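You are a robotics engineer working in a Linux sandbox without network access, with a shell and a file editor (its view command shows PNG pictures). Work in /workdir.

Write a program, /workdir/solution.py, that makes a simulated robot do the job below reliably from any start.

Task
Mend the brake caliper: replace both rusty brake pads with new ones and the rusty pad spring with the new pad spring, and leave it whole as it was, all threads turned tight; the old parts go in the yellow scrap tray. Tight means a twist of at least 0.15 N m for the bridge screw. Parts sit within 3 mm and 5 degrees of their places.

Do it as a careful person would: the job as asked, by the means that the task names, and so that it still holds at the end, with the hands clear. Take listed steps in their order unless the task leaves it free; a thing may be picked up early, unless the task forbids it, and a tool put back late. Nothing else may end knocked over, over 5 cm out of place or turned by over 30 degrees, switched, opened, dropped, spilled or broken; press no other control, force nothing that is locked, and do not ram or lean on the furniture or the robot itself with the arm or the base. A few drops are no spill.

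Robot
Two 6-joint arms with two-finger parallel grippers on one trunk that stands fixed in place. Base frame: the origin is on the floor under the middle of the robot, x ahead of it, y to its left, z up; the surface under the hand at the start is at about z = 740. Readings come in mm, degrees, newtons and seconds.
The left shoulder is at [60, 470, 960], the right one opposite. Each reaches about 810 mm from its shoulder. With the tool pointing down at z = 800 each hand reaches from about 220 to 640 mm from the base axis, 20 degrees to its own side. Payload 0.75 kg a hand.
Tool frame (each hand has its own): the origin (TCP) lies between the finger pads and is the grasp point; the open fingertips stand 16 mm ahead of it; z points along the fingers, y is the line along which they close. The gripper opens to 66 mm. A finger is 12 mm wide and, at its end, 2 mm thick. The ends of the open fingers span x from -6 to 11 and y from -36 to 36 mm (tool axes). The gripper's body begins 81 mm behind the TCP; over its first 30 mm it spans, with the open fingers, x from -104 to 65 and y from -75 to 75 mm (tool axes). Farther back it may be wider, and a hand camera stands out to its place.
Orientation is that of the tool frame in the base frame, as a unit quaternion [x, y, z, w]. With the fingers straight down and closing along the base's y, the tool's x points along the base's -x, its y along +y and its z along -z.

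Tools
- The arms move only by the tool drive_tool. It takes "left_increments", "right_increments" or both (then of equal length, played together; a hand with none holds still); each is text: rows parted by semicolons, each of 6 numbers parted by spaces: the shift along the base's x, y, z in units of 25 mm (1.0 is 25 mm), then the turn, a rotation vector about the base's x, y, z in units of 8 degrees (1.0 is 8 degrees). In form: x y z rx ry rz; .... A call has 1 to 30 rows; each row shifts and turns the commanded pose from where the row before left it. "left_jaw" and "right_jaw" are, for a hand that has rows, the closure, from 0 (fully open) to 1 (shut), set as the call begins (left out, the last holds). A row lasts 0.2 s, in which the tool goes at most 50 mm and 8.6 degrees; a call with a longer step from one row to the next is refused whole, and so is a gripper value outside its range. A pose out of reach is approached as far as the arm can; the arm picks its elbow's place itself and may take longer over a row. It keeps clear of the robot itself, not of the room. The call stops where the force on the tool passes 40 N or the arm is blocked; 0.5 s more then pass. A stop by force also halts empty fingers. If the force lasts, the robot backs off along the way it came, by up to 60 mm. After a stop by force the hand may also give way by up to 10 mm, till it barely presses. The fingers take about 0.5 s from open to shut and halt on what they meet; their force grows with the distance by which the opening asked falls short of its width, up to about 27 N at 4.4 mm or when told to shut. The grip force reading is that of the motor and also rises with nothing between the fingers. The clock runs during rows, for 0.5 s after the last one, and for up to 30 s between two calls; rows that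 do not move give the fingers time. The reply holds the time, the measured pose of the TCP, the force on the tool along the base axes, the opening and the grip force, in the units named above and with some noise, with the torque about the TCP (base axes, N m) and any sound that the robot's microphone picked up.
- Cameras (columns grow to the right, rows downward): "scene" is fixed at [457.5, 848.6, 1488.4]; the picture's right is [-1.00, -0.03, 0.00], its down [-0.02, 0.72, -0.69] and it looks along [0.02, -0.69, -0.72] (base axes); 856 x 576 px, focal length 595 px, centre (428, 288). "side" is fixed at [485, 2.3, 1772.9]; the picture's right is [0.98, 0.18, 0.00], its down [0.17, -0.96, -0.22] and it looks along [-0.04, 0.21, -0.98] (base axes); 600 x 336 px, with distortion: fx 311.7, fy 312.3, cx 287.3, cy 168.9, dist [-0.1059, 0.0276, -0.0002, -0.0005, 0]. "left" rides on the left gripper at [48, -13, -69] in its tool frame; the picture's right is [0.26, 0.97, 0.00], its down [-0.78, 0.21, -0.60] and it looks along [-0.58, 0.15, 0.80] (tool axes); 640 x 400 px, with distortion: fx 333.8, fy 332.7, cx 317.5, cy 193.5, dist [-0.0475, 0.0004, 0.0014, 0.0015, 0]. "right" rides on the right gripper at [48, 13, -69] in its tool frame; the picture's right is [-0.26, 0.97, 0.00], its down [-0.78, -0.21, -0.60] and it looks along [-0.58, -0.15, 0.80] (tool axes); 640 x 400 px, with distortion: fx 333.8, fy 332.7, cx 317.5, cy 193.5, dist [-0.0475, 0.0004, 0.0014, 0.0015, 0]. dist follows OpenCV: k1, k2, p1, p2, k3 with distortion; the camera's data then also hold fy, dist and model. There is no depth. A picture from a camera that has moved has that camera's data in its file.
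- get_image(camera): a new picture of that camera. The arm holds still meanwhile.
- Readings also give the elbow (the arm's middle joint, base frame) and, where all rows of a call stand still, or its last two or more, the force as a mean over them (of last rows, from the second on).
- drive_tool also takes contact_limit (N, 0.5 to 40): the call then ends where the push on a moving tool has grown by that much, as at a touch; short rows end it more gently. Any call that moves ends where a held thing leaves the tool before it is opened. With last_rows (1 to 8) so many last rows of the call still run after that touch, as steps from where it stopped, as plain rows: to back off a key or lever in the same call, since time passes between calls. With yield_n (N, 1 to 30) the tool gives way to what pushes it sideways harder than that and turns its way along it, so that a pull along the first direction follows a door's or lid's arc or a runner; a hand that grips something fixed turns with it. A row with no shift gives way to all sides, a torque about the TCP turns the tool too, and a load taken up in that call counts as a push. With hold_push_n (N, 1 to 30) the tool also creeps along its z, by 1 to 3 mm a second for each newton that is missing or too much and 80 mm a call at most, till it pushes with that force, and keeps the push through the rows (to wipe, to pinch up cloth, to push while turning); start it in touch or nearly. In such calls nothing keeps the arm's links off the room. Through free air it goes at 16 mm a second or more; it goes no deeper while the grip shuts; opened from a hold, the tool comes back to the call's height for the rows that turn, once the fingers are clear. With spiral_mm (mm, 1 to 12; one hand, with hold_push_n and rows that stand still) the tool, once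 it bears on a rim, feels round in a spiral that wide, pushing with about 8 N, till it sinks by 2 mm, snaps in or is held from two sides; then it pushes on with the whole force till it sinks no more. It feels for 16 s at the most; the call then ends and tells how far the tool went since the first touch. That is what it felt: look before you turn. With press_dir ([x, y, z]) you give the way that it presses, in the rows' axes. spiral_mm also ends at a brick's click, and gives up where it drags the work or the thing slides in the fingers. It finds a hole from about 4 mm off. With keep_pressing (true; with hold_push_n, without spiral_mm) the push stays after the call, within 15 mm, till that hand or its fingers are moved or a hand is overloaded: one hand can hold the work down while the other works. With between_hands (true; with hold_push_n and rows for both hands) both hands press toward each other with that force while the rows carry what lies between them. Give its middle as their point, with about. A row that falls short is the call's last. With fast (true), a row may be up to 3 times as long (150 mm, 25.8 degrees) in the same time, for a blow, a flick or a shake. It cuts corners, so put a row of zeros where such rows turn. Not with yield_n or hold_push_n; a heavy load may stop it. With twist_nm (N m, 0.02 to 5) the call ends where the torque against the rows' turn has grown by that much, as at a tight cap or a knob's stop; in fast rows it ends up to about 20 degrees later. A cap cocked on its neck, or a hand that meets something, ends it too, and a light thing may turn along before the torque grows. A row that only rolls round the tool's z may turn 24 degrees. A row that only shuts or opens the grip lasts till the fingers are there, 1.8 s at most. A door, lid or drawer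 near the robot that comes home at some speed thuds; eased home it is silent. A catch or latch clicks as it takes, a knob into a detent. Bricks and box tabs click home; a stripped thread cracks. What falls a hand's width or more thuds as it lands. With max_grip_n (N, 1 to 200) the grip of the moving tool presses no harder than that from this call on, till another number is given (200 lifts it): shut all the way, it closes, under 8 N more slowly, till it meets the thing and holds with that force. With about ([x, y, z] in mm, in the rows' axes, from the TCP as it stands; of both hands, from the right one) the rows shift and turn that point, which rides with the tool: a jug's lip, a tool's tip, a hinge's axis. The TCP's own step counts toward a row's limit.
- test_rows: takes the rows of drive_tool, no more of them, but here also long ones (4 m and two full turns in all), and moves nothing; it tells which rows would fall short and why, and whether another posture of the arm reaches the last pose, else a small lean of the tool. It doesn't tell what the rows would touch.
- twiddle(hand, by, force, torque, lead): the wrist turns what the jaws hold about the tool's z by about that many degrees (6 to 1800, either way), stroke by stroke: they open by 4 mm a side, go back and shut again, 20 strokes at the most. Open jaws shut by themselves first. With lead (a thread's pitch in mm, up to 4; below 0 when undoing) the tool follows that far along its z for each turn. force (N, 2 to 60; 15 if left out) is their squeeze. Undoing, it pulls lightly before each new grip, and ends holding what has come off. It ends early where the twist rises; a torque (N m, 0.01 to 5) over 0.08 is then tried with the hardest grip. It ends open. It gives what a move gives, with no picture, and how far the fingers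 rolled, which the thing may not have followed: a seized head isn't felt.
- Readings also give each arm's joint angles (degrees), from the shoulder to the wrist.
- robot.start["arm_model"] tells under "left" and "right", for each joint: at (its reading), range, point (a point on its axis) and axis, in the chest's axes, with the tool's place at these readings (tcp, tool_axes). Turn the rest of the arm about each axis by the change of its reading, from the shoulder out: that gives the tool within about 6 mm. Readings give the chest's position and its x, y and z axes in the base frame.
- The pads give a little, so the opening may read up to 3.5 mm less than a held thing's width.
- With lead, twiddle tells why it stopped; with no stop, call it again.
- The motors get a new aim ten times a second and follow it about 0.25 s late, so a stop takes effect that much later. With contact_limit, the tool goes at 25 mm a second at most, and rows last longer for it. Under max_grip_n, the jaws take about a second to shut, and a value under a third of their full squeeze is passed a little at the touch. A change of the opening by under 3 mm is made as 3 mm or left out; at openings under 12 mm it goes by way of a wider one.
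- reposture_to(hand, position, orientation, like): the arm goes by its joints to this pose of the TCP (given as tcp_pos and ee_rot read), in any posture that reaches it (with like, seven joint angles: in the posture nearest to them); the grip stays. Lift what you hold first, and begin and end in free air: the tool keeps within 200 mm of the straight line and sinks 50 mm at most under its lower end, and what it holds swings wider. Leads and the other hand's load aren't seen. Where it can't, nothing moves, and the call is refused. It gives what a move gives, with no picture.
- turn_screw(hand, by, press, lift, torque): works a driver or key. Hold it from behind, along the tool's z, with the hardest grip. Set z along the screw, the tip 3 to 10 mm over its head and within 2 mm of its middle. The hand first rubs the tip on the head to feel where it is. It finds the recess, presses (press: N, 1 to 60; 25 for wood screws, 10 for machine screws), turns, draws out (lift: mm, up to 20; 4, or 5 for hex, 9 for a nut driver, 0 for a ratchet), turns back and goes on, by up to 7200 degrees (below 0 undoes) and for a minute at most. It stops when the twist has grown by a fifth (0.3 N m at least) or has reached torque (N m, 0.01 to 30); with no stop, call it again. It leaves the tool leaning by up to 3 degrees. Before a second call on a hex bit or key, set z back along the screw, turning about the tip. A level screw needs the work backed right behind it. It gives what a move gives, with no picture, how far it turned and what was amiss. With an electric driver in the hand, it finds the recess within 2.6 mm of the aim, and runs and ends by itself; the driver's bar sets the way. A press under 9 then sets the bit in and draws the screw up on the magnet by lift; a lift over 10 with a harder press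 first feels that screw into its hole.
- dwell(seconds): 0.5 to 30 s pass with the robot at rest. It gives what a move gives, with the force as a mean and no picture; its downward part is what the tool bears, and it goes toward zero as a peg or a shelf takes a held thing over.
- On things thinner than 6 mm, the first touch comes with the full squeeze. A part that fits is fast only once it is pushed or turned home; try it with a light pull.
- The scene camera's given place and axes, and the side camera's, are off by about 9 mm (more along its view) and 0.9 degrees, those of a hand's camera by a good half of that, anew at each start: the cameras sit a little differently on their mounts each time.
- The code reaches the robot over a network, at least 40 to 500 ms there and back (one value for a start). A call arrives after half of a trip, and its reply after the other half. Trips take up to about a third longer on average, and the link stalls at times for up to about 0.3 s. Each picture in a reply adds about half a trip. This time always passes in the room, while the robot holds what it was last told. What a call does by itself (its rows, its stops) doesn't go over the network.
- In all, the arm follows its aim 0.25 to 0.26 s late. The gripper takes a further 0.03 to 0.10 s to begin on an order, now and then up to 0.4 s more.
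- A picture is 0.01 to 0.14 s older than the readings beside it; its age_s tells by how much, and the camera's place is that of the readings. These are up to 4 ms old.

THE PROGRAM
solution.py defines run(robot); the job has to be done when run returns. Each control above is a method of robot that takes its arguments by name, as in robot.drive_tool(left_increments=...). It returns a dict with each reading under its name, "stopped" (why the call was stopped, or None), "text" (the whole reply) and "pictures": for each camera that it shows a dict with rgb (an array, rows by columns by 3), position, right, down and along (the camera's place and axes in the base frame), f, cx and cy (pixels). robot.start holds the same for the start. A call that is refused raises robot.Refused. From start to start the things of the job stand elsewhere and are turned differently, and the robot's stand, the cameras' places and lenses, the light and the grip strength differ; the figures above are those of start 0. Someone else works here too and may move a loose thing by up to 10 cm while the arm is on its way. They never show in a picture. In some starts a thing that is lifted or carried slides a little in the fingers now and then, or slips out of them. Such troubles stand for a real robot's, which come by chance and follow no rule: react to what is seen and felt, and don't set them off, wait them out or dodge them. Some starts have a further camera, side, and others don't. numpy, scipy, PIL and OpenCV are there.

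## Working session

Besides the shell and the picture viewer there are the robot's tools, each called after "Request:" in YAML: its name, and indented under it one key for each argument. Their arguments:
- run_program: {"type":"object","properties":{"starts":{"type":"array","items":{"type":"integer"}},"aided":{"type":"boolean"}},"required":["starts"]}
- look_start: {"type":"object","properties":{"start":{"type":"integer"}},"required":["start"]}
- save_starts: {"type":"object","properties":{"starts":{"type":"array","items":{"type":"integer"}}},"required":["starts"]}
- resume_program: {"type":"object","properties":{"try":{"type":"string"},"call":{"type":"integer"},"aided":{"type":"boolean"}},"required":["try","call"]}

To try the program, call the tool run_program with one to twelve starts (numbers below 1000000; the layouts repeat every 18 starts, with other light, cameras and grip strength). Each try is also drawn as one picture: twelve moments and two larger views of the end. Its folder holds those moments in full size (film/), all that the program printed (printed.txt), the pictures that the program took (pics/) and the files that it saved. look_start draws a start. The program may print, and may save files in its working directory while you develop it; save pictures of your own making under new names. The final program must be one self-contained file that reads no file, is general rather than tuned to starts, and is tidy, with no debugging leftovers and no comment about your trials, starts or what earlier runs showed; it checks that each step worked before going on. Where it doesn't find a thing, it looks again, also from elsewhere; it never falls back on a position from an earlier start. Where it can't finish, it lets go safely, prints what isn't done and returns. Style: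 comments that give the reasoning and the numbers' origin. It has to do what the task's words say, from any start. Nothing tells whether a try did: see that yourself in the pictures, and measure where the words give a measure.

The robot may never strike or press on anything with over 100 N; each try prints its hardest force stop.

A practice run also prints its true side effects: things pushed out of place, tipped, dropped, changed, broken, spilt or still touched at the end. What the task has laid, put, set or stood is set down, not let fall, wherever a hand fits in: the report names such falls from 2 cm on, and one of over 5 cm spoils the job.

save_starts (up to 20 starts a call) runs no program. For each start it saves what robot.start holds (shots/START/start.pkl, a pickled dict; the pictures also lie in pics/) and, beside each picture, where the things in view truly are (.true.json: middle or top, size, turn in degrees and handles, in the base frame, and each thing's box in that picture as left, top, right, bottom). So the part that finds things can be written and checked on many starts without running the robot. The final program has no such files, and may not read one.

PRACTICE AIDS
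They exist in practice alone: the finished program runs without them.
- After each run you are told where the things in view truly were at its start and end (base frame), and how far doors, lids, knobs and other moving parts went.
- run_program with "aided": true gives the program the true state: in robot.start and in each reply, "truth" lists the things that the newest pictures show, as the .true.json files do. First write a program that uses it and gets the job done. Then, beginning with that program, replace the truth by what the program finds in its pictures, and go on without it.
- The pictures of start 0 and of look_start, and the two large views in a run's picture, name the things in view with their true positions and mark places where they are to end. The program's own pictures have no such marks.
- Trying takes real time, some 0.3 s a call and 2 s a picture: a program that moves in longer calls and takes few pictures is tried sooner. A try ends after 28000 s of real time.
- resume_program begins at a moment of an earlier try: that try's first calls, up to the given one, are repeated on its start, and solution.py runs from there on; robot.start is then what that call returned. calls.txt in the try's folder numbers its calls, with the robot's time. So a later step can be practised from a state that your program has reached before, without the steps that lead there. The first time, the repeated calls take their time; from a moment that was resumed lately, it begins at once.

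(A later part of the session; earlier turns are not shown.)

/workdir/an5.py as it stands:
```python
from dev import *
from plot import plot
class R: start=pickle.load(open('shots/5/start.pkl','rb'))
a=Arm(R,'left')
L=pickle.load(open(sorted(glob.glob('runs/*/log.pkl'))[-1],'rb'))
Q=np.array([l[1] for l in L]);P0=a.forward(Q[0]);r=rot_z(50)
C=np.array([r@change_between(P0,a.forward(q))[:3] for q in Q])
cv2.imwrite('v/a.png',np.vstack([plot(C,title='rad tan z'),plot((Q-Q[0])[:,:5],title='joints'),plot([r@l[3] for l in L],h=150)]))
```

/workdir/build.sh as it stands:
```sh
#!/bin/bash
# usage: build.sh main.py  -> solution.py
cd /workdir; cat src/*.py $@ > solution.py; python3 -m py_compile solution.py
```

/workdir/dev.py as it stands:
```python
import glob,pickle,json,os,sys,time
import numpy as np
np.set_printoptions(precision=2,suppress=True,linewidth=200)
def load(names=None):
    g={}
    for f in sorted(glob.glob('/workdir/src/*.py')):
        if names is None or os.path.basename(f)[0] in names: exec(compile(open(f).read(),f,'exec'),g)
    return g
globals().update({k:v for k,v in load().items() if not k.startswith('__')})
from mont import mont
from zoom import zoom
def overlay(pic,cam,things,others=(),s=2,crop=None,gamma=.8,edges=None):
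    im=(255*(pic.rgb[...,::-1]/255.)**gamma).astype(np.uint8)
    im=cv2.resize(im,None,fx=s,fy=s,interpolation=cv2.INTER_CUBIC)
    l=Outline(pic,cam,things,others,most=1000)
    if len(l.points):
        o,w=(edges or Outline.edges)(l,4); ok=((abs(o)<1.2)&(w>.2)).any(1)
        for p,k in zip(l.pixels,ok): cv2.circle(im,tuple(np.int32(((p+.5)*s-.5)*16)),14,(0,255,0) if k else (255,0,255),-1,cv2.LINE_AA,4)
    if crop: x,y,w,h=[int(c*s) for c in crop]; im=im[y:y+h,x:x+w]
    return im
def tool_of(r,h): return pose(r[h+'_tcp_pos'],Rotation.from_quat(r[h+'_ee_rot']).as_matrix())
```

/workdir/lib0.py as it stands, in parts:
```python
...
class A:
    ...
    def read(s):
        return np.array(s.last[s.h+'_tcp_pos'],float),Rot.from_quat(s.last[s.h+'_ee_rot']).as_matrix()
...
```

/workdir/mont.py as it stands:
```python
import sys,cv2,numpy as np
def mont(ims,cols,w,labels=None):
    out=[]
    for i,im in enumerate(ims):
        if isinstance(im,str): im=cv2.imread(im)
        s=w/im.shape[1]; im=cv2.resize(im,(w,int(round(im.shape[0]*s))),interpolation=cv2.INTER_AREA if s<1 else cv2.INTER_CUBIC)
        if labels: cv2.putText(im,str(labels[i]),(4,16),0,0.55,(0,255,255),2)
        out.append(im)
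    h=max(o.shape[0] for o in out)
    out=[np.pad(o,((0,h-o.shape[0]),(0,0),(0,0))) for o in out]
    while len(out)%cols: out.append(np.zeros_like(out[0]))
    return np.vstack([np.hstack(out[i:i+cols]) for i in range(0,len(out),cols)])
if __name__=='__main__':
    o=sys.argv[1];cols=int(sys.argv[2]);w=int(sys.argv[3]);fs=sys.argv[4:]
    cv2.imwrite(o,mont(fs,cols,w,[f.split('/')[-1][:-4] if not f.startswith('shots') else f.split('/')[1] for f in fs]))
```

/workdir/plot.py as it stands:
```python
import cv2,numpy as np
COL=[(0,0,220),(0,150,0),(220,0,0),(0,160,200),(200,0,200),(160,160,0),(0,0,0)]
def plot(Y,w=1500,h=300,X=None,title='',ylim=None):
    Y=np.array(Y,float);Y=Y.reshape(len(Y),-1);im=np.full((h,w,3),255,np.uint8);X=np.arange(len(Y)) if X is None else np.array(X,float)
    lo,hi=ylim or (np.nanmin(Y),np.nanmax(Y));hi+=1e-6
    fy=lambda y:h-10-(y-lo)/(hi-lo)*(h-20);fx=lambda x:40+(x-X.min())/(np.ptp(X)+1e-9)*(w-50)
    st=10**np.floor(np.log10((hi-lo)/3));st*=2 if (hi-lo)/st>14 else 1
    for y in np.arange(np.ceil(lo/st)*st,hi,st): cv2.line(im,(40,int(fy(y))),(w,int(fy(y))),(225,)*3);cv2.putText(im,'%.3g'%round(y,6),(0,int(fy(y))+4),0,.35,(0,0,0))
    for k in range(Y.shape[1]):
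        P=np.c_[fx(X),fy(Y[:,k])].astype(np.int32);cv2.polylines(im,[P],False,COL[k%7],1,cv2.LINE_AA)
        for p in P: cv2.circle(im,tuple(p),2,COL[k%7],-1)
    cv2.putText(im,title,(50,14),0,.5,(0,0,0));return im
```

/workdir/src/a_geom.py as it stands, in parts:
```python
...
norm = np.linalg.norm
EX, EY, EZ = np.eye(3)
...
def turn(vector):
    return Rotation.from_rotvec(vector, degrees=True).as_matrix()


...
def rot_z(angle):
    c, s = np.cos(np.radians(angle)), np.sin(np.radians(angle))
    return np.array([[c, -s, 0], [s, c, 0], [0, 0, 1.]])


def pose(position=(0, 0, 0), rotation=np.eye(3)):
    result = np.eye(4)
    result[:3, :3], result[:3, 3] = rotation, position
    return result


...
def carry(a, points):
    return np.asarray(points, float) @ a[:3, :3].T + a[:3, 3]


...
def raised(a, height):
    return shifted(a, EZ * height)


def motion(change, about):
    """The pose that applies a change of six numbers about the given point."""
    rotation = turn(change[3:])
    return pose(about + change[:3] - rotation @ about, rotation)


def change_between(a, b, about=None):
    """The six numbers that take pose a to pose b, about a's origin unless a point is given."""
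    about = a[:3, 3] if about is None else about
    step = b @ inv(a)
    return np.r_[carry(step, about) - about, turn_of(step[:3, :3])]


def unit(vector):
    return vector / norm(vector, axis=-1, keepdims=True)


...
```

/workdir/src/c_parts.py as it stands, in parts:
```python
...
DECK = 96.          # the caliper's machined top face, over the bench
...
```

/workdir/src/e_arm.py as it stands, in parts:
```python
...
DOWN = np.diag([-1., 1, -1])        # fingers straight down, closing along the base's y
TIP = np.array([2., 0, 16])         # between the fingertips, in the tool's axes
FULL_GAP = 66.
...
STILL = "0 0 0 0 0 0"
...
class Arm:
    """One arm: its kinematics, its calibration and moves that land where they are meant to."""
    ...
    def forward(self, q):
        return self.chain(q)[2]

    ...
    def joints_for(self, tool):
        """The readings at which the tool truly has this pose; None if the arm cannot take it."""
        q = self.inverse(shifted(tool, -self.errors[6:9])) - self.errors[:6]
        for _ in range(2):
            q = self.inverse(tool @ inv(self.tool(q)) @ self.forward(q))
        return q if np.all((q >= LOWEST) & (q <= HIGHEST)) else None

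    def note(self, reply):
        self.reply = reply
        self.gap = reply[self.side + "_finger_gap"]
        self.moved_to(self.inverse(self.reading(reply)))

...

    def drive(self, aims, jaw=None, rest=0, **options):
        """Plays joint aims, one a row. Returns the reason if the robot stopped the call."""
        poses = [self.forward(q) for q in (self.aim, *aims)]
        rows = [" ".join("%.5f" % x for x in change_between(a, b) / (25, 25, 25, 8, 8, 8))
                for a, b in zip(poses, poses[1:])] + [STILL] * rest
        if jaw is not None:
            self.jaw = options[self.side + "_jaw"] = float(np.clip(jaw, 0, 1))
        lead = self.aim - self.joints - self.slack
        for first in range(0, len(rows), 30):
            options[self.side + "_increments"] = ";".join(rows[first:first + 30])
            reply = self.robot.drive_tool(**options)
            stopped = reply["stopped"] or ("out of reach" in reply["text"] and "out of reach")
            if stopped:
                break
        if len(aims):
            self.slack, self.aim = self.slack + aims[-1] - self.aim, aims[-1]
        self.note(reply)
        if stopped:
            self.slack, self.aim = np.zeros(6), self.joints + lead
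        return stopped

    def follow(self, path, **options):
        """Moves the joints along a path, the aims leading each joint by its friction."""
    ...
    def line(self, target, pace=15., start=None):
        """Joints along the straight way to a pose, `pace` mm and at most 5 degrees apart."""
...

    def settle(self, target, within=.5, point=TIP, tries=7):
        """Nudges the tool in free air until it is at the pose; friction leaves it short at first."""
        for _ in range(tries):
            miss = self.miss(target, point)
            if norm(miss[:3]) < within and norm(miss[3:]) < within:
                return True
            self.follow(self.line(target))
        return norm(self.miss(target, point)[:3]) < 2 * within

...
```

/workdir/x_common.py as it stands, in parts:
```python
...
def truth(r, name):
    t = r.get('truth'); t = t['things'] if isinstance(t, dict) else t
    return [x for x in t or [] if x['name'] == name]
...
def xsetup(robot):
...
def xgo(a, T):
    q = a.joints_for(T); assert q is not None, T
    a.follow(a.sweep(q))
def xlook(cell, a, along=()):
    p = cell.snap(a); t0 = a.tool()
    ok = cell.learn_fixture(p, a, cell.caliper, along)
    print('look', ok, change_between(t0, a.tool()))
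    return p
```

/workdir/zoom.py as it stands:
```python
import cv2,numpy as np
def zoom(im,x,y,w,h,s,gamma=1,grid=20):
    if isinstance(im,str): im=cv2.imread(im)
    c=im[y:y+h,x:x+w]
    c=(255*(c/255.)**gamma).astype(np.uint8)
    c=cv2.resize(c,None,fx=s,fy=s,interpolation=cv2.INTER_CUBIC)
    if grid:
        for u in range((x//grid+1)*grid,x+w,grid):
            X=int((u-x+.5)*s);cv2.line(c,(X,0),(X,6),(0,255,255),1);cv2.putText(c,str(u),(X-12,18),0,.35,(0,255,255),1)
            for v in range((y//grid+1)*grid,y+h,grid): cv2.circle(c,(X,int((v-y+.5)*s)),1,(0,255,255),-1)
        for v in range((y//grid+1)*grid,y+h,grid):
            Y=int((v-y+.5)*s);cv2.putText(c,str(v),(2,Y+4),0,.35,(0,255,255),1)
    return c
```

Request:
run_program:
  starts: [5]
  aided: true

```text
start 5: the program ran to its end; ended at 213 s after 121 calls; force stops 0; side effects: none; picture: runs/008_start5/film.png
truly, at the start (base frame, mm): new brake pad middle [498.0, -310.0, 776.0], turned -90.0 degrees; new brake pad middle [552.0, -310.0, 776.0], turned -90.0 degrees; new pad spring middle [435.0, -272.0, 746.0], turned 76.0 degrees; pad bridge middle [475.0, -50.0, 844.0], turned -90.0 degrees; bridge screw middle [475.0, 6.0, 843.0], turned -90.0 degrees; bridge screw middle [475.0, -106.0, 843.0], turned -90.0 degrees; rusty brake pad middle [456.0, -50.0, 816.0], turned -90.0 degrees; rusty brake pad middle [494.0, -50.0, 816.0], turned 90.0 degrees; rusty pad spring middle [475.0, -50.0, 836.0], turned -90.0 degrees; scrap top [485.0, 230.0, 744.0], turned -88.0 degrees; green t-handle hex key middle [320.0, -364.0, 800.0], turned -180.0 degrees; yellow scrap tray middle [485.0, 230.0, 760.0], turned -88.0 degrees
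truly, at the end (base frame, mm): new brake pad middle [498.0, -310.0, 776.0], turned -90.0 degrees; new brake pad middle [552.0, -310.0, 776.0], turned -90.0 degrees; new pad spring middle [435.0, -272.0, 746.0], turned 76.0 degrees; pad bridge middle [475.0, -50.0, 844.0], turned -90.0 degrees; bridge screw middle [475.0, 6.0, 843.0], turned -90.0 degrees; bridge screw middle [475.0, -106.0, 843.0], turned -90.0 degrees; rusty brake pad middle [456.0, -50.0, 816.0], turned -90.0 degrees; rusty brake pad middle [494.0, -50.0, 816.0], turned 90.0 degrees; rusty pad spring middle [475.0, -50.0, 836.0], turned -90.0 degrees; scrap top [485.0, 230.0, 744.0], turned -88.0 degrees; yellow scrap tray middle [485.0, 230.0, 760.0], turned -88.0 degrees; green t-handle hex key middle [320.0, -364.0, 800.0], turned -180.0 degrees; caliper leaflet middle [792.0, -48.0, 873.0], turned -95.0 degrees
```

```bash
cd /workdir && python3 an5.py
```

```text
(no output)
```

View /workdir/v/a.png

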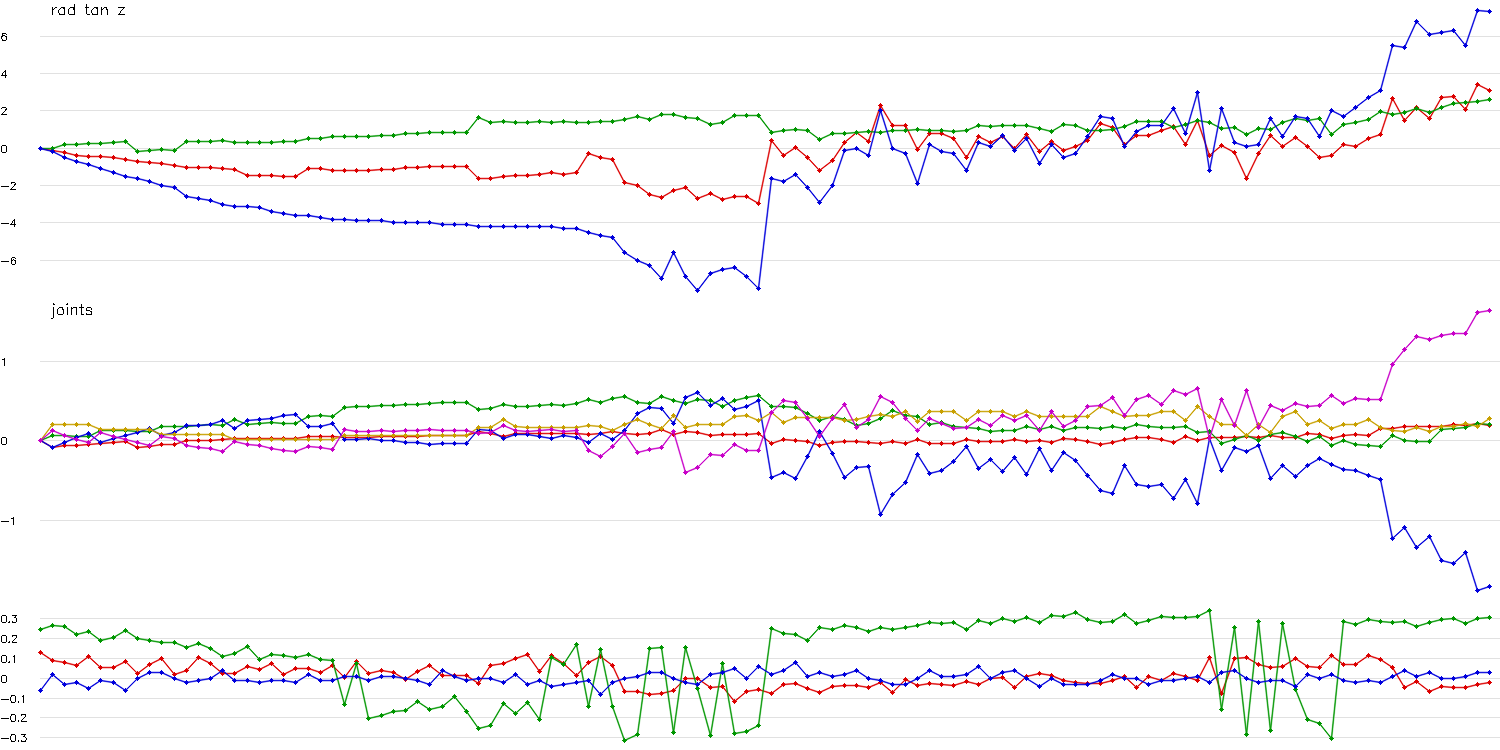

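```bash
cd /workdir && python3 - <<'E'
s=open('src/e_arm.py').read()
s=s.replace('''    def drive(self, aims, jaw=None, rest=0, **options):''','''    def anchor(self):
        """Rows are steps from the robot's own command; this sets that command to a known pose."""
        aim = self.forward(self.aim)
        self.note(self.robot.reposture_to(
            hand=self.side, position=aim[:3, 3].tolist(), like=self.reply[self.side + "_joint angles"],
            orientation=Rotation.from_matrix(aim[:3, :3]).as_quat().tolist()))

    def drive(self, aims, jaw=None, wait=0, rest=0, **options):''')
s=s.replace('''        rows = [" ".join("%.5f" % x for x in change_between(a, b) / (25, 25, 25, 8, 8, 8))
                for a, b in zip(poses, poses[1:])] + [STILL] * rest
''','''        rows = [" ".join("%.6f" % x for x in change_between(a, b) / (25, 25, 25, 8, 8, 8))
                for a, b in zip(poses, poses[1:])]
        rows = [STILL] * wait + rows + [STILL] * rest
''')
s=s[:s.index('    def settle(')]+'''    def settle(self, target, sideways=.6, upright=1., point=TIP, tries=8):
        """Nudges the tool in free air until it is at the pose; friction leaves it short at first."""
        for _ in range(tries):
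            miss, tool = self.miss(target, point), self.tool()
            if norm(miss[:2]) < sideways and abs(miss[2]) < upright and norm(miss[3:]) < 1.2:
                return True
            miss[3:] *= norm(miss[3:]) > 1
            self.follow(self.line(motion(miss, carry(tool, point)) @ tool))
        return False

    def roll(self, angle, **options):
        """Turns the last joint alone; such rows may be 24 degrees long."""
        count = int(abs(angle) / 23) + 1
        return self.drive([self.aim + np.eye(6)[5] * angle * (k + 1) / count for k in range(count)],
                          **options)

    def open_to(self, gap, **options):
        return self.drive([], jaw=1 - gap / FULL_GAP, rest=1, **options)
'''
open('src/e_arm.py','w').write(s)
E
cat >> x_common.py <<'E'
def lean_pose(a, point, tilt, yaw=0, at=(0, 0, 16)):
    out = unit((point - a.shoulder) * (1, 1, 0))
    R = turn(np.cross(out, EZ) * tilt) @ rot_z(np.degrees(np.arctan2(out[1], out[0])) + yaw) @ DOWN
    return pose(point - R @ at, R)
def ttruth(robot, side='left'):
    return robot.get_image(camera=side)
def tt(r, name): return [(np.round(x['centre'], 1).tolist(), round(x['yaw'], 1), x.get('tilt')) for x in truth(r, name)]
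def rd(a): r = a.reply; return 'F %s M %s gap %.1f g %.1f %s' % (np.array(r[a.side + '_wrist_force']), np.array(r[a.side + '_moment']), a.gap, r[a.side + '_gripper_force'], r['stopped'] or '')
E
cat > x4.py <<'E'
def run(robot):
    cell = xsetup(robot); a = cell.arms[0]
    C = lambda: cell.caliper.place
    al = [cell.bridge, *cell.screws]
    print(robot.test_rows(left_increments='0 0 1 0 0 0')['text'][:300])
    a.anchor(); print(a.reply['text'][:100], a.aim - a.joints)
    for d, t, y in (((-20, 40, 200), 15, 30), ((-20, 40, 160), 15, -30), ((0, 56, 140), 5, 0)):
        xgo(a, lean_pose(a, carry(C(), d), t, y)); xlook(cell, a, al)
    a.open_to(22)
    for y, tilt in ((56, 0), (-56, 13)):
        P = lambda z: lean_pose(a, carry(C(), (0, y, DECK + 16 + z)), tilt)
        a.follow(a.line(P(25))); print(a.joints); xlook(cell, a, al)
        a.roll(160 - a.aim[5]); print(a.aim - a.joints); z = 3.5
        for k in range(11):
            T = P(z) @ pose(rotation=rot_z(a.joints[5] - a.joints_for(P(z))[5]))
            m0 = a.miss(T, (0, 0, 16))[:3]
            if k == 0: a.follow(a.line(T, 5))
            ok = a.settle(T, .9, 1., (0, 0, 16))
            a.roll(-320, jaw=1, wait=4); s = rd(a); m1 = a.miss(T, (0, 0, 16))[:3]
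            a.roll(320, jaw=1 - 22 / 66, wait=4)
            r = robot.get_image(camera='left'); t = [x for x in truth(r, 'bridge screw') if abs(x['centre'][1] - 50 - y) < 20]
            if t: z = 3.5 + (t[0]['centre'][2] - 843.5) * .7
            print(k, m0, ok, m1, s, t and (t[0]['centre'], t[0]['yaw'], t[0].get('tilt')))
        a.follow(a.line(raised(a.tool(), 30))); a.roll(-a.aim[5])
E
./build.sh x_common.py x4.py
```

```text
(no output)
```

Request:
run_program:
  starts: [4]
  aided: true

```text
start 4: the program crashed; ended at 194 s after 95 calls; force stops 0; side effects: none; picture: runs/009_start4/film.png
truly, at the start (base frame, mm): new brake pad middle [498.0, -210.0, 776.0], turned -90.0 degrees; new brake pad middle [552.0, -210.0, 776.0], turned -90.0 degrees; new pad spring middle [430.0, -100.0, 746.0], turned 155.0 degrees; pad bridge middle [475.0, 50.0, 844.0], turned -90.0 degrees; bridge screw middle [475.0, 106.0, 843.0], turned -90.0 degrees; bridge screw middle [475.0, -6.0, 843.0], turned -90.0 degrees; rusty brake pad middle [456.0, 50.0, 816.0], turned -90.0 degrees; rusty brake pad middle [494.0, 50.0, 816.0], turned 90.0 degrees; rusty pad spring middle [475.0, 50.0, 836.0], turned -90.0 degrees; scrap top [485.0, 330.0, 744.0], turned -88.0 degrees; green t-handle hex key middle [320.0, -264.0, 800.0], turned -180.0 degrees; yellow scrap tray middle [485.0, 330.0, 760.0], turned -88.0 degrees
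truly, at the end (base frame, mm): new brake pad middle [498.0, -210.0, 776.0], turned -90.0 degrees; new brake pad middle [552.0, -210.0, 776.0], turned -90.0 degrees; new pad spring middle [430.0, -100.0, 746.0], turned 155.0 degrees; pad bridge middle [475.0, 50.0, 844.0], turned -90.0 degrees; bridge screw middle [475.0, 106.0, 851.0], turned 65.0 degrees; bridge screw middle [475.0, -6.0, 843.0], turned -90.0 degrees; rusty brake pad middle [456.0, 50.0, 816.0], turned -90.0 degrees; rusty brake pad middle [494.0, 50.0, 816.0], turned 90.0 degrees; rusty pad spring middle [475.0, 50.0, 836.0], turned -90.0 degrees; scrap top [485.0, 330.0, 744.0], turned -88.0 degrees; green t-handle hex key middle [320.0, -264.0, 800.0], turned -180.0 degrees; yellow scrap tray middle [485.0, 330.0, 760.0], turned -88.0 degrees; caliper leaflet middle [756.0, 80.0, 873.0], turned -87.0 degrees
os: [315.9, 158.2, 1069.4]
left_ee_rot: [0.002, 1.0, 0.008, -0.007]
left_wrist_f [-0.03 -0.2  -0.06  0.12 -0.14 -0.02]
look True [ 1.39 -8.26  2.16 -1.54 -1.59 -1.93]
look True [-0.35 -1.46 -0.31 -0.18 -0.04  0.2 ]
look True [ 0.78  0.11  0.05 -0.47  0.45 -3.13]
[-41.07  59.39  36.78   1.34  87.14  -4.81]
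look True [-0.05 -0.16  0.23 -0.02  0.04 -0.13]
[-0.04 -0.64 -0.47 -0.04  0.07  0.43]
0 [ -0.06  -0.41 -11.94] True [-0.03  1.14 -0.64] F [ 12.1 -11.5  -0.4] M [ 0.   -0.08 -0.01] gap 10.4 g 32.7  ([475.0, 106.0, 844.0], -155.0, 0)
1 [ 1.6   0.3  -0.25] True [ 0.2  -0.02 -0.47] F [ 8.8 -7.3 10.2] M [0.13 0.35 0.03] gap 10.4 g 33.0  ([475.0, 106.0, 845.0], 145.0, 0)
2 [-1.33 -2.28  4.06] True [ 0.8  -0.71 -0.85] F [ 3.  -3.   8.4] M [-0.2  -0.13 -0.02] gap 10.6 g 32.7  ([475.0, 106.0, 847.0], 85.0, 0)
3 [-1.57 -0.58  1.21] False [ 0.4  -0.08 -1.11] F [-15.   13.1   0.8] M [-0.16 -0.23 -0.04] gap 10.5 g 33.2  ([475.0, 106.0, 848.0], 25.0, 0)
4 [0.47 0.57 2.97] False [ 0.63 -0.52 -1.55] F [ 0.1 -0.1  4.7] M [-0.09 -0.26 -0.01] gap 10.5 g 32.6  ([475.0, 106.0, 849.0], -36.0, 0)
5 [-0.99  0.63 -0.3 ] True [ 0.07  1.19 -1.71] F [ 5.4 -4.6 -1.5] M [ 0.13  0.05 -0.05] gap 10.4 g 32.9  ([475.0, 106.0, 850.0], -95.0, 0)
6 [ 0.49  0.97 -3.  ] True [ 0.49 -0.24 -0.68] F [-6.5  5.3  0. ] M [ 0.   -0.27 -0.07] gap 11.9 g 33.0  ([475.0, 106.0, 851.0], -139.0, 0)
7 [-0.5  -0.73  1.  ] True [ 0.49  0.4  -1.01] F [ 1.2 -1.   1.6] M [ 0.15  0.17 -0.03] gap 12.1 g 32.9  ([475.0, 106.0, 851.0], -179.0, 0)
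8 [ 0.3  -0.88  1.44] True [ 0.13  0.37 -5.48] F [-2.8  1.4 -2.5] M [ 0.   -0.07 -0.02] gap 10.4 g 33.2  ([475.0, 106.0, 851.0], 145.0, 0)
9 [ 0.19 -0.01 -3.09] True [-0.25  0.17 -0.03] F [-6.4  5.8  3.3] M [ 0.19  0.09 -0.01] gap 12.0 g 33.0  ([475.0, 106.0, 851.0], 103.0, 0)
10 [-0.53 -1.22  4.03] False [ 0.31  0.32 -1.83] F [-0.5  0.4  2.1] M [ 0.22  0.21 -0.02] gap 12.0 g 32.9  ([475.0, 106.0, 851.0], 65.0, 0)
Traceback (most recent call last):
  File "solution.py", line 818, in run
    a.follow(a.line(P(25))); print(a.joints); xlook(cell, a, al)
             ~~~~~~^^^^^^^
  File "solution.py", line 633, in line
    raise Trouble("the %s arm cannot reach %s" % (self.side, target[:3, 3].round()))
<run_path>.Trouble: the left arm cannot reach [475.  -9. 893.]
```

```bash
cd /workdir && cat >> x_common.py <<'E'
def stroke_pose(a, point, tilt, yaw):
    base = lean_pose(a, point, tilt)
    return motion(np.r_[0, 0, 0, 0, 0, yaw], point) @ base
def stroke_plan(a, point, bend=27):
    best = None
    for tilt in (0, 15, 20, 25, 30):
        ok = lambda yaw: (q := a.joints_for(stroke_pose(a, point, tilt, yaw))) is not None and q[2] > bend and abs(q[5]) < 161
        if not ok(0): continue
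        lo = hi = 0
        while hi < 175 and ok(hi + 5): hi += 5
        while lo > -175 and ok(lo - 5): lo -= 5
        if best is None or hi - lo - tilt > best[2] - best[1] - best[0]: best = tilt, lo, hi
    return best
def arc(a, point, angle, rise=0, step=7.5):
    n = int(abs(angle) / step) + 1; T = a.tool()
    return [a.joints_for(motion(np.r_[0, 0, rise, 0, 0, angle] * (k + 1) / n, point) @ T) for k in range(n)]
def xspin(cell, a, y, sense, turns, z0, press=0, log=True):
    robot = cell.robot; C = cell.caliper.place; z = z0
    P = lambda: carry(cell.caliper.place, (0, y, DECK + 16 + z + 3.7))
    tilt, lo, hi = stroke_plan(a, P()); print('plan', tilt, lo, hi)
    T = stroke_pose(a, P(), tilt, 0)
    xgo(a, T @ pose((0, 0, -30))); a.open_to(22); xlook(cell, a, [cell.bridge])
    first, last = (lo, hi)[::sense]; done = 0
    a.follow(a.line(stroke_pose(a, P(), tilt, first) @ pose((0, 0, -12))))
    a.follow(a.line(stroke_pose(a, P(), tilt, first), 5))
    while done < turns * 360:
        T = stroke_pose(a, P(), tilt, first); m0 = a.miss(T, (0, 0, 16))[:3]; t0 = a.reply['time']
        ok = a.settle(T, 1.1, 1.2, (0, 0, 16)); t1 = a.reply['time'] - t0
        dz = sense * 1.25 * (hi - lo) * .94 / 360; z = np.clip(z + dz, 0, 7.8)
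        path = [a.joints_for(raised(stroke_pose(a, P(), tilt, w), -press)) for w in np.linspace(first, last, int((hi - lo) / 7.5) + 2)[1:]]
        st = a.follow(path, jaw=1, wait=4, rest=2); s = rd(a); m1 = a.miss(stroke_pose(a, P(), tilt, last), (0, 0, 16))[:3]
        mz = np.array(a.reply[a.side + '_moment']) @ a.tool()[:3, 2]
        done += hi - lo
        if done < turns * 360:
            a.follow([a.joints_for(stroke_pose(a, P(), tilt, w)) for w in np.linspace(last, first, int((hi - lo) / 7.5) + 2)[1:]], jaw=1 - 22 / 66, wait=4)
        else: a.open_to(22)
        if log:
            r = robot.get_image(camera=a.side); t = [x for x in truth(r, 'bridge screw') if abs(x['centre'][1] - C[1, 3] - y) < 20]
            print(done, m0.round(1), int(ok), '%.0f' % t1, m1.round(1), 'mz %.2f gap' % mz, s.split('gap')[1], t and (t[0]['centre'][2], t[0]['yaw'], t[0].get('tilt')))
    a.follow(a.line(a.tool() @ pose((0, 0, -40))))
def xsurvey(cell, a, al):
    for d, t, y in (((-20, 0, 200), 25, 30), ((-20, 0, 160), 25, -30), ((0, 0, 150), 20, 0)):
        xgo(a, lean_pose(a, carry(cell.caliper.place, d), t, y)); xlook(cell, a, al)
E
cat > x4.py <<'E'
def run(robot):
    cell = xsetup(robot); a = cell.arms[0]
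    al = [cell.bridge, *cell.screws]
    a.anchor(); xsurvey(cell, a, al)
    xspin(cell, a, -56, 1, 7.4, 0)
    xspin(cell, a, 56, 1, 7.4, 0)
    xgo(a, lean_pose(a, carry(cell.caliper.place, (0, 0, 170)), 20, 0)); xlook(cell, a, [])
E
./build.sh x_common.py x4.py
```

```text
(no output)
```

Request:
run_program:
  starts: [4]
  aided: true

```text
start 4: the program crashed; ended at 55 s after 29 calls; force stops 0; side effects: bc screw1 is still touched; picture: runs/010_start4/film.png
truly, at the start (base frame, mm): new brake pad middle [498.0, -210.0, 776.0], turned -90.0 degrees; new brake pad middle [552.0, -210.0, 776.0], turned -90.0 degrees; new pad spring middle [430.0, -100.0, 746.0], turned 155.0 degrees; pad bridge middle [475.0, 50.0, 844.0], turned -90.0 degrees; bridge screw middle [475.0, 106.0, 843.0], turned -90.0 degrees; bridge screw middle [475.0, -6.0, 843.0], turned -90.0 degrees; rusty brake pad middle [456.0, 50.0, 816.0], turned -90.0 degrees; rusty brake pad middle [494.0, 50.0, 816.0], turned 90.0 degrees; rusty pad spring middle [475.0, 50.0, 836.0], turned -90.0 degrees; scrap top [485.0, 330.0, 744.0], turned -88.0 degrees; green t-handle hex key middle [320.0, -264.0, 800.0], turned -180.0 degrees; yellow scrap tray middle [485.0, 330.0, 760.0], turned -88.0 degrees
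truly, at the end (base frame, mm): new brake pad middle [498.0, -210.0, 776.0], turned -90.0 degrees; new brake pad middle [552.0, -210.0, 776.0], turned -90.0 degrees; new pad spring middle [430.0, -100.0, 746.0], turned 155.0 degrees; pad bridge middle [475.0, 50.0, 844.0], turned -90.0 degrees; bridge screw middle [475.0, 106.0, 843.0], turned -90.0 degrees; bridge screw middle [475.0, -6.0, 844.0], turned 88.0 degrees; rusty brake pad middle [456.0, 50.0, 816.0], turned -90.0 degrees; rusty brake pad middle [494.0, 50.0, 816.0], turned 90.0 degrees; rusty pad spring middle [475.0, 50.0, 836.0], turned -90.0 degrees; scrap top [485.0, 330.0, 744.0], turned -88.0 degrees; green t-handle hex key middle [320.0, -264.0, 800.0], turned -180.0 degrees; caliper leaflet middle [756.0, 80.0, 873.0], turned -87.0 degrees; yellow scrap tray middle [485.0, 330.0, 760.0], turned -88.0 degrees
fingers True [-3.79  0.64 -7.21 -0.47 -0.37 -0.13]
fingers True [ 6.69  4.84 -4.46 -0.15 -0.25  0.1 ]
look True [ 2.22 -6.89  3.25 -1.01 -2.16 -1.77]
look True [-1.06  0.61  0.82 -0.3   0.05 -0.08]
look True [ 0.79 -1.99 -0.9  -0.19  0.27 -2.02]
plan 30 -55 55
look True [-0.18  0.55  0.06  0.09 -0.08 -0.46]
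110 [-5.8 -2.6 -0.6] 1 5 [ 0.8  0.  -0.9] mz -0.05 gap  10.5 g 32.9  (844.0, -34.0, 0)
Traceback (most recent call last):
  File "solution.py", line 854, in run
    xspin(cell, a, -56, 1, 7.4, 0)
    ~~~~~^^^^^^^^^^^^^^^^^^^^^^^^^
  File "solution.py", line 841, in xspin
    a.follow([a.joints_for(stroke_pose(a, P(), tilt, w)) for w in np.linspace(last, first, int((hi - lo) / 7.5) + 2)[1:]], jaw=1 - 22 / 66, wait=4)
    ~~~~~~~~^^^^^^^^^^^^^^^^^^^^^^^^^^^^^^^^^^^^^^^^^^^^^^^^^^^^^^^^^^^^^^^^^^^^^^^^^^^^^^^^^^^^^^^^^^^^^^^^^^^^^^^^^^^^^^^^^^^^^^^^^^^^^^^^^^^^^^^
  File "solution.py", line 623, in follow
    return self.drive(aims, **options)
           ~~~~~~~~~~^^^^^^^^^^^^^^^^^
  File "solution.py", line 602, in drive
    reply = self.robot.drive_tool(**options)
Refused: row 5 steps farther than a row can; nothing moved
```

```bash
cd /workdir && cat runs/010*/printed.txt | head -30
```

```text
fingers True [-3.79  0.64 -7.21 -0.47 -0.37 -0.13]
fingers True [ 6.69  4.84 -4.46 -0.15 -0.25  0.1 ]
look True [ 2.22 -6.89  3.25 -1.01 -2.16 -1.77]
look True [-1.06  0.61  0.82 -0.3   0.05 -0.08]
look True [ 0.79 -1.99 -0.9  -0.19  0.27 -2.02]
plan 30 -55 55
look True [-0.18  0.55  0.06  0.09 -0.08 -0.46]
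110 [-5.8 -2.6 -0.6] 1 5 [ 0.8  0.  -0.9] mz -0.05 gap  10.5 g 32.9  (844.0, -34.0, 0)
Traceback (most recent call last):
  File "solution.py", line 854, in run
    xspin(cell, a, -56, 1, 7.4, 0)
    ~~~~~^^^^^^^^^^^^^^^^^^^^^^^^^
  File "solution.py", line 841, in xspin
    a.follow([a.joints_for(stroke_pose(a, P(), tilt, w)) for w in np.linspace(last, first, int((hi - lo) / 7.5) + 2)[1:]], jaw=1 - 22 / 66, wait=4)
    ~~~~~~~~^^^^^^^^^^^^^^^^^^^^^^^^^^^^^^^^^^^^^^^^^^^^^^^^^^^^^^^^^^^^^^^^^^^^^^^^^^^^^^^^^^^^^^^^^^^^^^^^^^^^^^^^^^^^^^^^^^^^^^^^^^^^^^^^^^^^^^^
  File "solution.py", line 623, in follow
    return self.drive(aims, **options)
           ~~~~~~~~~~^^^^^^^^^^^^^^^^^
  File "solution.py", line 602, in drive
    reply = self.robot.drive_tool(**options)
Refused: row 5 steps farther than a row can; nothing moved
```

```bash
cd /workdir && python3 - <<'E'
s=open('src/e_arm.py').read()
a=s.index('        poses = [self.forward(q) for q in (self.aim, *aims)]');b=s.index('        rows = [STILL] * wait')
s=s[:a]+'''        poses, rows = [self.forward(q) for q in (self.aim, *aims)], []
        for a, b in zip(poses, poses[1:]):
            row = change_between(a, b) / (25, 25, 25, 8, 8, 8)
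            parts = int(max(norm(row[:3]) / 1.95, norm(row[3:]) / 1.07)) + 1
            rows += [" ".join("%.6f" % x for x in row / parts)] * parts
'''+s[b:]
a=s.index('    def roll(');b=s.index('    def open_to')
s=s[:a]+s[b:]
open('src/e_arm.py','w').write(s)
E
./build.sh x_common.py x4.py
```

```text
(no output)
```

Request:
run_program:
  starts: [4]
  aided: true

```text
start 4: the program crashed; ended at 520 s after 274 calls; force stops 8, the hardest at 55 N; side effects: none; picture: runs/011_start4/film.png
truly, at the start (base frame, mm): new brake pad middle [498.0, -210.0, 776.0], turned -90.0 degrees; new brake pad middle [552.0, -210.0, 776.0], turned -90.0 degrees; new pad spring middle [430.0, -100.0, 746.0], turned 155.0 degrees; pad bridge middle [475.0, 50.0, 844.0], turned -90.0 degrees; bridge screw middle [475.0, 106.0, 843.0], turned -90.0 degrees; bridge screw middle [475.0, -6.0, 843.0], turned -90.0 degrees; rusty brake pad middle [456.0, 50.0, 816.0], turned -90.0 degrees; rusty brake pad middle [494.0, 50.0, 816.0], turned 90.0 degrees; rusty pad spring middle [475.0, 50.0, 836.0], turned -90.0 degrees; scrap top [485.0, 330.0, 744.0], turned -88.0 degrees; green t-handle hex key middle [320.0, -264.0, 800.0], turned -180.0 degrees; yellow scrap tray middle [485.0, 330.0, 760.0], turned -88.0 degrees
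truly, at the end (base frame, mm): new brake pad middle [498.0, -210.0, 776.0], turned -90.0 degrees; new brake pad middle [552.0, -210.0, 776.0], turned -90.0 degrees; new pad spring middle [430.0, -100.0, 746.0], turned 155.0 degrees; pad bridge middle [475.0, 50.0, 844.0], turned -90.0 degrees; bridge screw middle [475.0, 106.0, 843.0], turned -90.0 degrees; bridge screw middle [475.0, -6.0, 849.0], turned 144.0 degrees; rusty brake pad middle [456.0, 50.0, 816.0], turned -90.0 degrees; rusty brake pad middle [494.0, 50.0, 816.0], turned 90.0 degrees; rusty pad spring middle [475.0, 50.0, 836.0], turned -90.0 degrees; scrap top [485.0, 330.0, 744.0], turned -88.0 degrees; green t-handle hex key middle [320.0, -264.0, 800.0], turned -180.0 degrees; caliper leaflet middle [756.0, 80.0, 873.0], turned -87.0 degrees; yellow scrap tray middle [485.0, 330.0, 760.0], turned -88.0 degrees
ft the tool; the commanded pose is now the measured one (847.0, 162.0, 0)
1760 [-13.2  18.5  -1.3] 0 14 [ 7.  -3.7  2.8] mz 0.01 gap  0.0 g 25.9  (847.0, -120.0, 0)
1870 [-4.4 10.9 -1.7] 1 9 [ 2.4 -1.6 -5. ] mz 0.08 gap  0.0 g 25.5 stopped in row 7 (left hand): the force on the tool passed its limit at 40 N (the readings are from after the stop); the commanded pose is now the measured one (847.0, -34.0, 0)
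1980 [-11.3  12.4   3.8] 0 11 [ 0.1 -2.4  5.2] mz 0.13 gap  11.7 g 33.4 stopped in row 8 (left hand): the force on the tool passed its limit at 40 N (the readings are from after the stop); the commanded pose is now the measured one (848.0, -161.0, 0)
2090 [-6.9  7.  -2. ] 1 12 [  6.3 -17.4   2.2] mz 0.03 gap  0.0 g 25.3 stopped in row 9 (left hand): the held thing left the tool; the commanded pose is now the measured one (849.0, -39.0, 0)
2200 [-14.1  19.3  -2.1] 0 11 [ 7.1  2.6 -1.6] mz -0.03 gap  0.0 g 25.8  (849.0, -50.0, 0)
2310 [-4.5  3.9  3.5] 0 10 [-1.3 -5.5 -3.4] mz -0.00 gap  0.0 g 26.3  (848.0, -74.0, 0)
2420 [-5.7 -0.5  1.3] 0 10 [ 6.  -8.2  4.2] mz -0.09 gap  0.0 g 25.3 stopped in row 8 (left hand): the held thing left the tool; the commanded pose is now the measured one (849.0, -50.0, 0)
2530 [-6.5 11.8  2.9] 0 11 [ 12.2 -16.1   7. ] mz -0.04 gap  0.0 g 26.1 stopped in row 7 (left hand): the held thing left the tool; the commanded pose is now the measured one (849.0, -42.0, 0)
2640 [-13.2  13.6  -2.2] 0 14 [  9.6 -22.2   7.3] mz 0.04 gap  0.0 g 24.2 stopped in row 8 (left hand): the held thing left the tool; the commanded pose is now the measured one (849.0, 19.0, 0)
2750 [-16.1  18.1  -1.2] 0 14 [-0.2 -3.6 -4.9] mz 0.01 gap  0.0 g 26.0  (849.0, 144.0, 0)
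plan 0 -165 155
look True [ 0.53 -0.11  0.5  -0.11 -0.01  0.3 ]
Traceback (most recent call last):
  File "solution.py", line 851, in run
    xspin(cell, a, 56, 1, 7.4, 0)
    ~~~~~^^^^^^^^^^^^^^^^^^^^^^^^
  File "solution.py", line 826, in xspin
    a.follow(a.line(stroke_pose(a, P(), tilt, first) @ pose((0, 0, -12))))
             ~~~~~~^^^^^^^^^^^^^^^^^^^^^^^^^^^^^^^^^^^^^^^^^^^^^^^^^^^^^^
  File "solution.py", line 635, in line
    raise Trouble("the %s arm cannot reach %s" % (self.side, target[:3, 3].round()))
<run_path>.Trouble: the left arm cannot reach [480. 101. 884.]
```

```bash
cd /workdir && cat runs/011*/printed.txt | head -22
```

```text
fingers True [-3.79  0.64 -7.21 -0.47 -0.37 -0.13]
fingers True [ 6.69  4.84 -4.46 -0.15 -0.25  0.1 ]
look True [ 2.32 -6.76  3.39 -1.02 -2.16 -1.74]
look True [-1.   -0.04  0.3  -0.2   0.09  0.18]
look True [-0.2  -1.6  -0.31 -0.23  0.31 -2.19]
plan 30 -55 55
look True [-0.19  0.92  0.24  0.1  -0.14 -0.66]
110 [-6.1 -2.3 -0.7] 1 2 [ 1.1  0.2 -1.1] mz 0.01 gap  10.5 g 33.6  (844.0, -28.0, 0)
220 [ 3.9  5.1 -0. ] 0 10 [ 1.9  0.7 -0.1] mz 0.11 gap  10.3 g 33.6  (844.0, 88.0, 0)
330 [0.1 2.  0.1] 1 2 [1.9 0.6 0.2] mz 0.05 gap  10.4 g 33.6  (844.0, -177.0, 0)
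440 [-3.8  0.9  0.3] 0 10 [2.1 0.4 0.6] mz -0.03 gap  10.5 g 32.9  (844.0, -154.0, 0)
550 [3.5 5.6 1.1] 1 9 [1.7 0.9 0.7] mz -0.02 gap  10.5 g 33.1  (845.0, -27.0, 0)
660 [-1.2  0.1  1.5] 0 10 [2.2 0.6 1.3] mz 0.01 gap  10.4 g 33.1  (845.0, 73.0, 0)
770 [2.3 4.  1.4] 0 10 [-5.1 -0.2 -0.5] mz -0.09 gap  12.1 g 33.2  (845.0, 82.0, 0)
880 [4.8 2.2 2.5] 0 10 [-2.2 -0.1  1.8] mz 0.09 gap  11.7 g 32.9  (846.0, -151.0, 0)
990 [1.1 3.6 2.3] 0 10 [-12.2 -13.1   2.6] mz 0.01 gap  0.0 g 25.9  (845.0, 94.0, 0)
1100 [-11.6 -22.4   2.2] 0 15 [ 3.1  0.2 -0. ] mz -0.02 gap  10.4 g 33.1  (845.0, -33.0, 0)
1210 [-3.  -1.6  3.3] 1 9 [ 2.6 -4.9 -2. ] mz -0.01 gap  0.0 g 23.8 stopped in row 8 (left hand): the held thing left the tool; the commanded pose is now the measured one (845.0, -18.0, 0)
1320 [-3.3  7.2 -2.4] 0 10 [  6.1 -13.5   3.1] mz 0.04 gap  0.0 g 25.3 stopped in row 10 (left hand): the held thing left the tool; the commanded pose is now the measured one (845.0, 79.0, 0)
1430 [-10.1  10.4   2. ] 0 10 [ 6.7 -2.4  3.1] mz 0.04 gap  0.0 g 25.3 stopped in row 8 (left hand): the force on the tool passed its limit at 40 N (the readings are from after the stop); the commanded pose is now the measured one (846.0, 45.0, 0)
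1540 [ 0.9 20.1  0.4] 0 14 [  9.1 -19.3   4.3] mz -0.06 gap  0.0 g 25.3 stopped in row 8 (left hand): the held thing left the tool; the commanded pose is now the measured one (846.0, 71.0, 0)
1650 [-13.8  16.1  -3.1] 0 14 [ 10.6 -22.7   4.8] mz 0.04 gap  0.0 g 25.6 stopped in row 8 (left hand): the held thing left the tool; the commanded pose is now the measured one (847.0, 162.0, 0)
```

```bash
cd /workdir && cat >> x_common.py <<'E'
LOG = []
_drive = Arm.drive
def _logged(self, aims, *a, **k):
    r = _drive(self, aims, *a, **k); p = self.reply
    LOG.append(dict(side=self.side, t=p['time'], n=len(aims), aim=self.aim.copy(), q=self.joints.copy(), slack=self.slack.copy(), F=p[self.side + '_wrist_force'], M=p[self.side + '_moment'], gap=self.gap, stop=r, text=p['text'], tool=self.tool()))
    return r
Arm.drive = _logged
def dump(): pickle.dump(LOG, open('log.pkl', 'wb'))
E
cat > x4.py <<'E'
def run(robot):
    a = Arm(robot, 'left'); a.anchor(); a.open_to(22)
    P = np.array([475, -6, 900.])
    try:
      for bend in (27, 35, 45):
        tilt = 30; ok = lambda w: (q := a.joints_for(stroke_pose(a, P, tilt, w))) is not None and q[2] > bend
        hi = 0
        while ok(hi + 5): hi += 5
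        print(bend, hi); xgo(a, stroke_pose(a, P, tilt, 0)); last = 0
        for k in range(4):
            to = hi * (-1) ** k
            a.follow([a.joints_for(stroke_pose(a, P, tilt, w)) for w in np.linspace(last, to, int(abs(to - last) / 7.5) + 2)[1:]]); last = to
            T = stroke_pose(a, P, tilt, to); m = a.miss(T); print(m, a.settle(T, 1, 1, tries=4))
    finally: dump()
E
./build.sh x_common.py x4.py; cat > lg.py <<'E'
from dev import *
f=sys.argv[1] if len(sys.argv)>1 and sys.argv[1]!='-' else sorted(glob.glob('runs/*/log.pkl'))[-1]
L=pickle.load(open(f,'rb'))
s=slice(*map(int,sys.argv[2:4])) if len(sys.argv)>2 else slice(None)
for i,l in list(enumerate(L))[s]: print(i,l['side'][0],'%.0f'%l['t'],l['n'],l['q'].round(0).astype(int),(l['aim']-l['q']).round(1),np.round(l['F']).astype(int),'%.1f'%l['gap'],(l['stop'] or '')[:60])
E
```

```text
(no output)
```

Request:
run_program:
  starts: [4]
  aided: true

```text
start 4: the program ran to its end; ended at 106 s after 57 calls; force stops 0; side effects: none; picture: runs/012_start4/film.png
truly, at the start (base frame, mm): new brake pad middle [498.0, -210.0, 776.0], turned -90.0 degrees; new brake pad middle [552.0, -210.0, 776.0], turned -90.0 degrees; new pad spring middle [430.0, -100.0, 746.0], turned 155.0 degrees; pad bridge middle [475.0, 50.0, 844.0], turned -90.0 degrees; bridge screw middle [475.0, 106.0, 843.0], turned -90.0 degrees; bridge screw middle [475.0, -6.0, 843.0], turned -90.0 degrees; rusty brake pad middle [456.0, 50.0, 816.0], turned -90.0 degrees; rusty brake pad middle [494.0, 50.0, 816.0], turned 90.0 degrees; rusty pad spring middle [475.0, 50.0, 836.0], turned -90.0 degrees; scrap top [485.0, 330.0, 744.0], turned -88.0 degrees; green t-handle hex key middle [320.0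, -264.0, 800.0], turned -180.0 degrees; yellow scrap tray middle [485.0, 330.0, 760.0], turned -88.0 degrees
truly, at the end (base frame, mm): new brake pad middle [498.0, -210.0, 776.0], turned -90.0 degrees; new brake pad middle [552.0, -210.0, 776.0], turned -90.0 degrees; new pad spring middle [430.0, -100.0, 746.0], turned 155.0 degrees; pad bridge middle [475.0, 50.0, 844.0], turned -90.0 degrees; bridge screw middle [475.0, 106.0, 843.0], turned -90.0 degrees; bridge screw middle [475.0, -6.0, 843.0], turned -90.0 degrees; rusty brake pad middle [456.0, 50.0, 816.0], turned -90.0 degrees; rusty brake pad middle [494.0, 50.0, 816.0], turned 90.0 degrees; rusty pad spring middle [475.0, 50.0, 836.0], turned -90.0 degrees; scrap top [485.0, 330.0, 744.0], turned -88.0 degrees; green t-handle hex key middle [320.0, -264.0, 800.0], turned -180.0 degrees; caliper leaflet middle [756.0, 80.0, 873.0], turned -87.0 degrees; yellow scrap tray middle [485.0, 330.0, 760.0], turned -88.0 degrees
27 50
[ 1.35  1.19 10.92 -0.23 -0.57  3.75] False
[  4.04   1.82  16.35  -1.84   0.6  -94.32] True
[ 6.44  4.86 -0.27  0.38  1.97  7.13] False
[ 3.27  0.24  7.47 -2.24 -4.05  2.64] False
35 45
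[ -2.84   2.47 -23.38   3.     4.95  -0.31] False
[ 4.12 -0.59  9.95 -2.38 -2.99  2.79] False
[ 4.26  4.32 -7.28  3.1   1.64  3.31] True
[ 1.79 -0.07  0.39 -1.51 -1.79  3.63] False
45 30
[  0.2    2.09 -19.22   2.82   3.24  -0.18] True
[ 3.14 -0.58  4.01 -2.12 -2.28  1.81] False
[ 4.56  6.99 -6.55  3.27  1.48  2.42] True
[ 3.46 -0.85  2.   -2.02 -2.37  1.75] False
```

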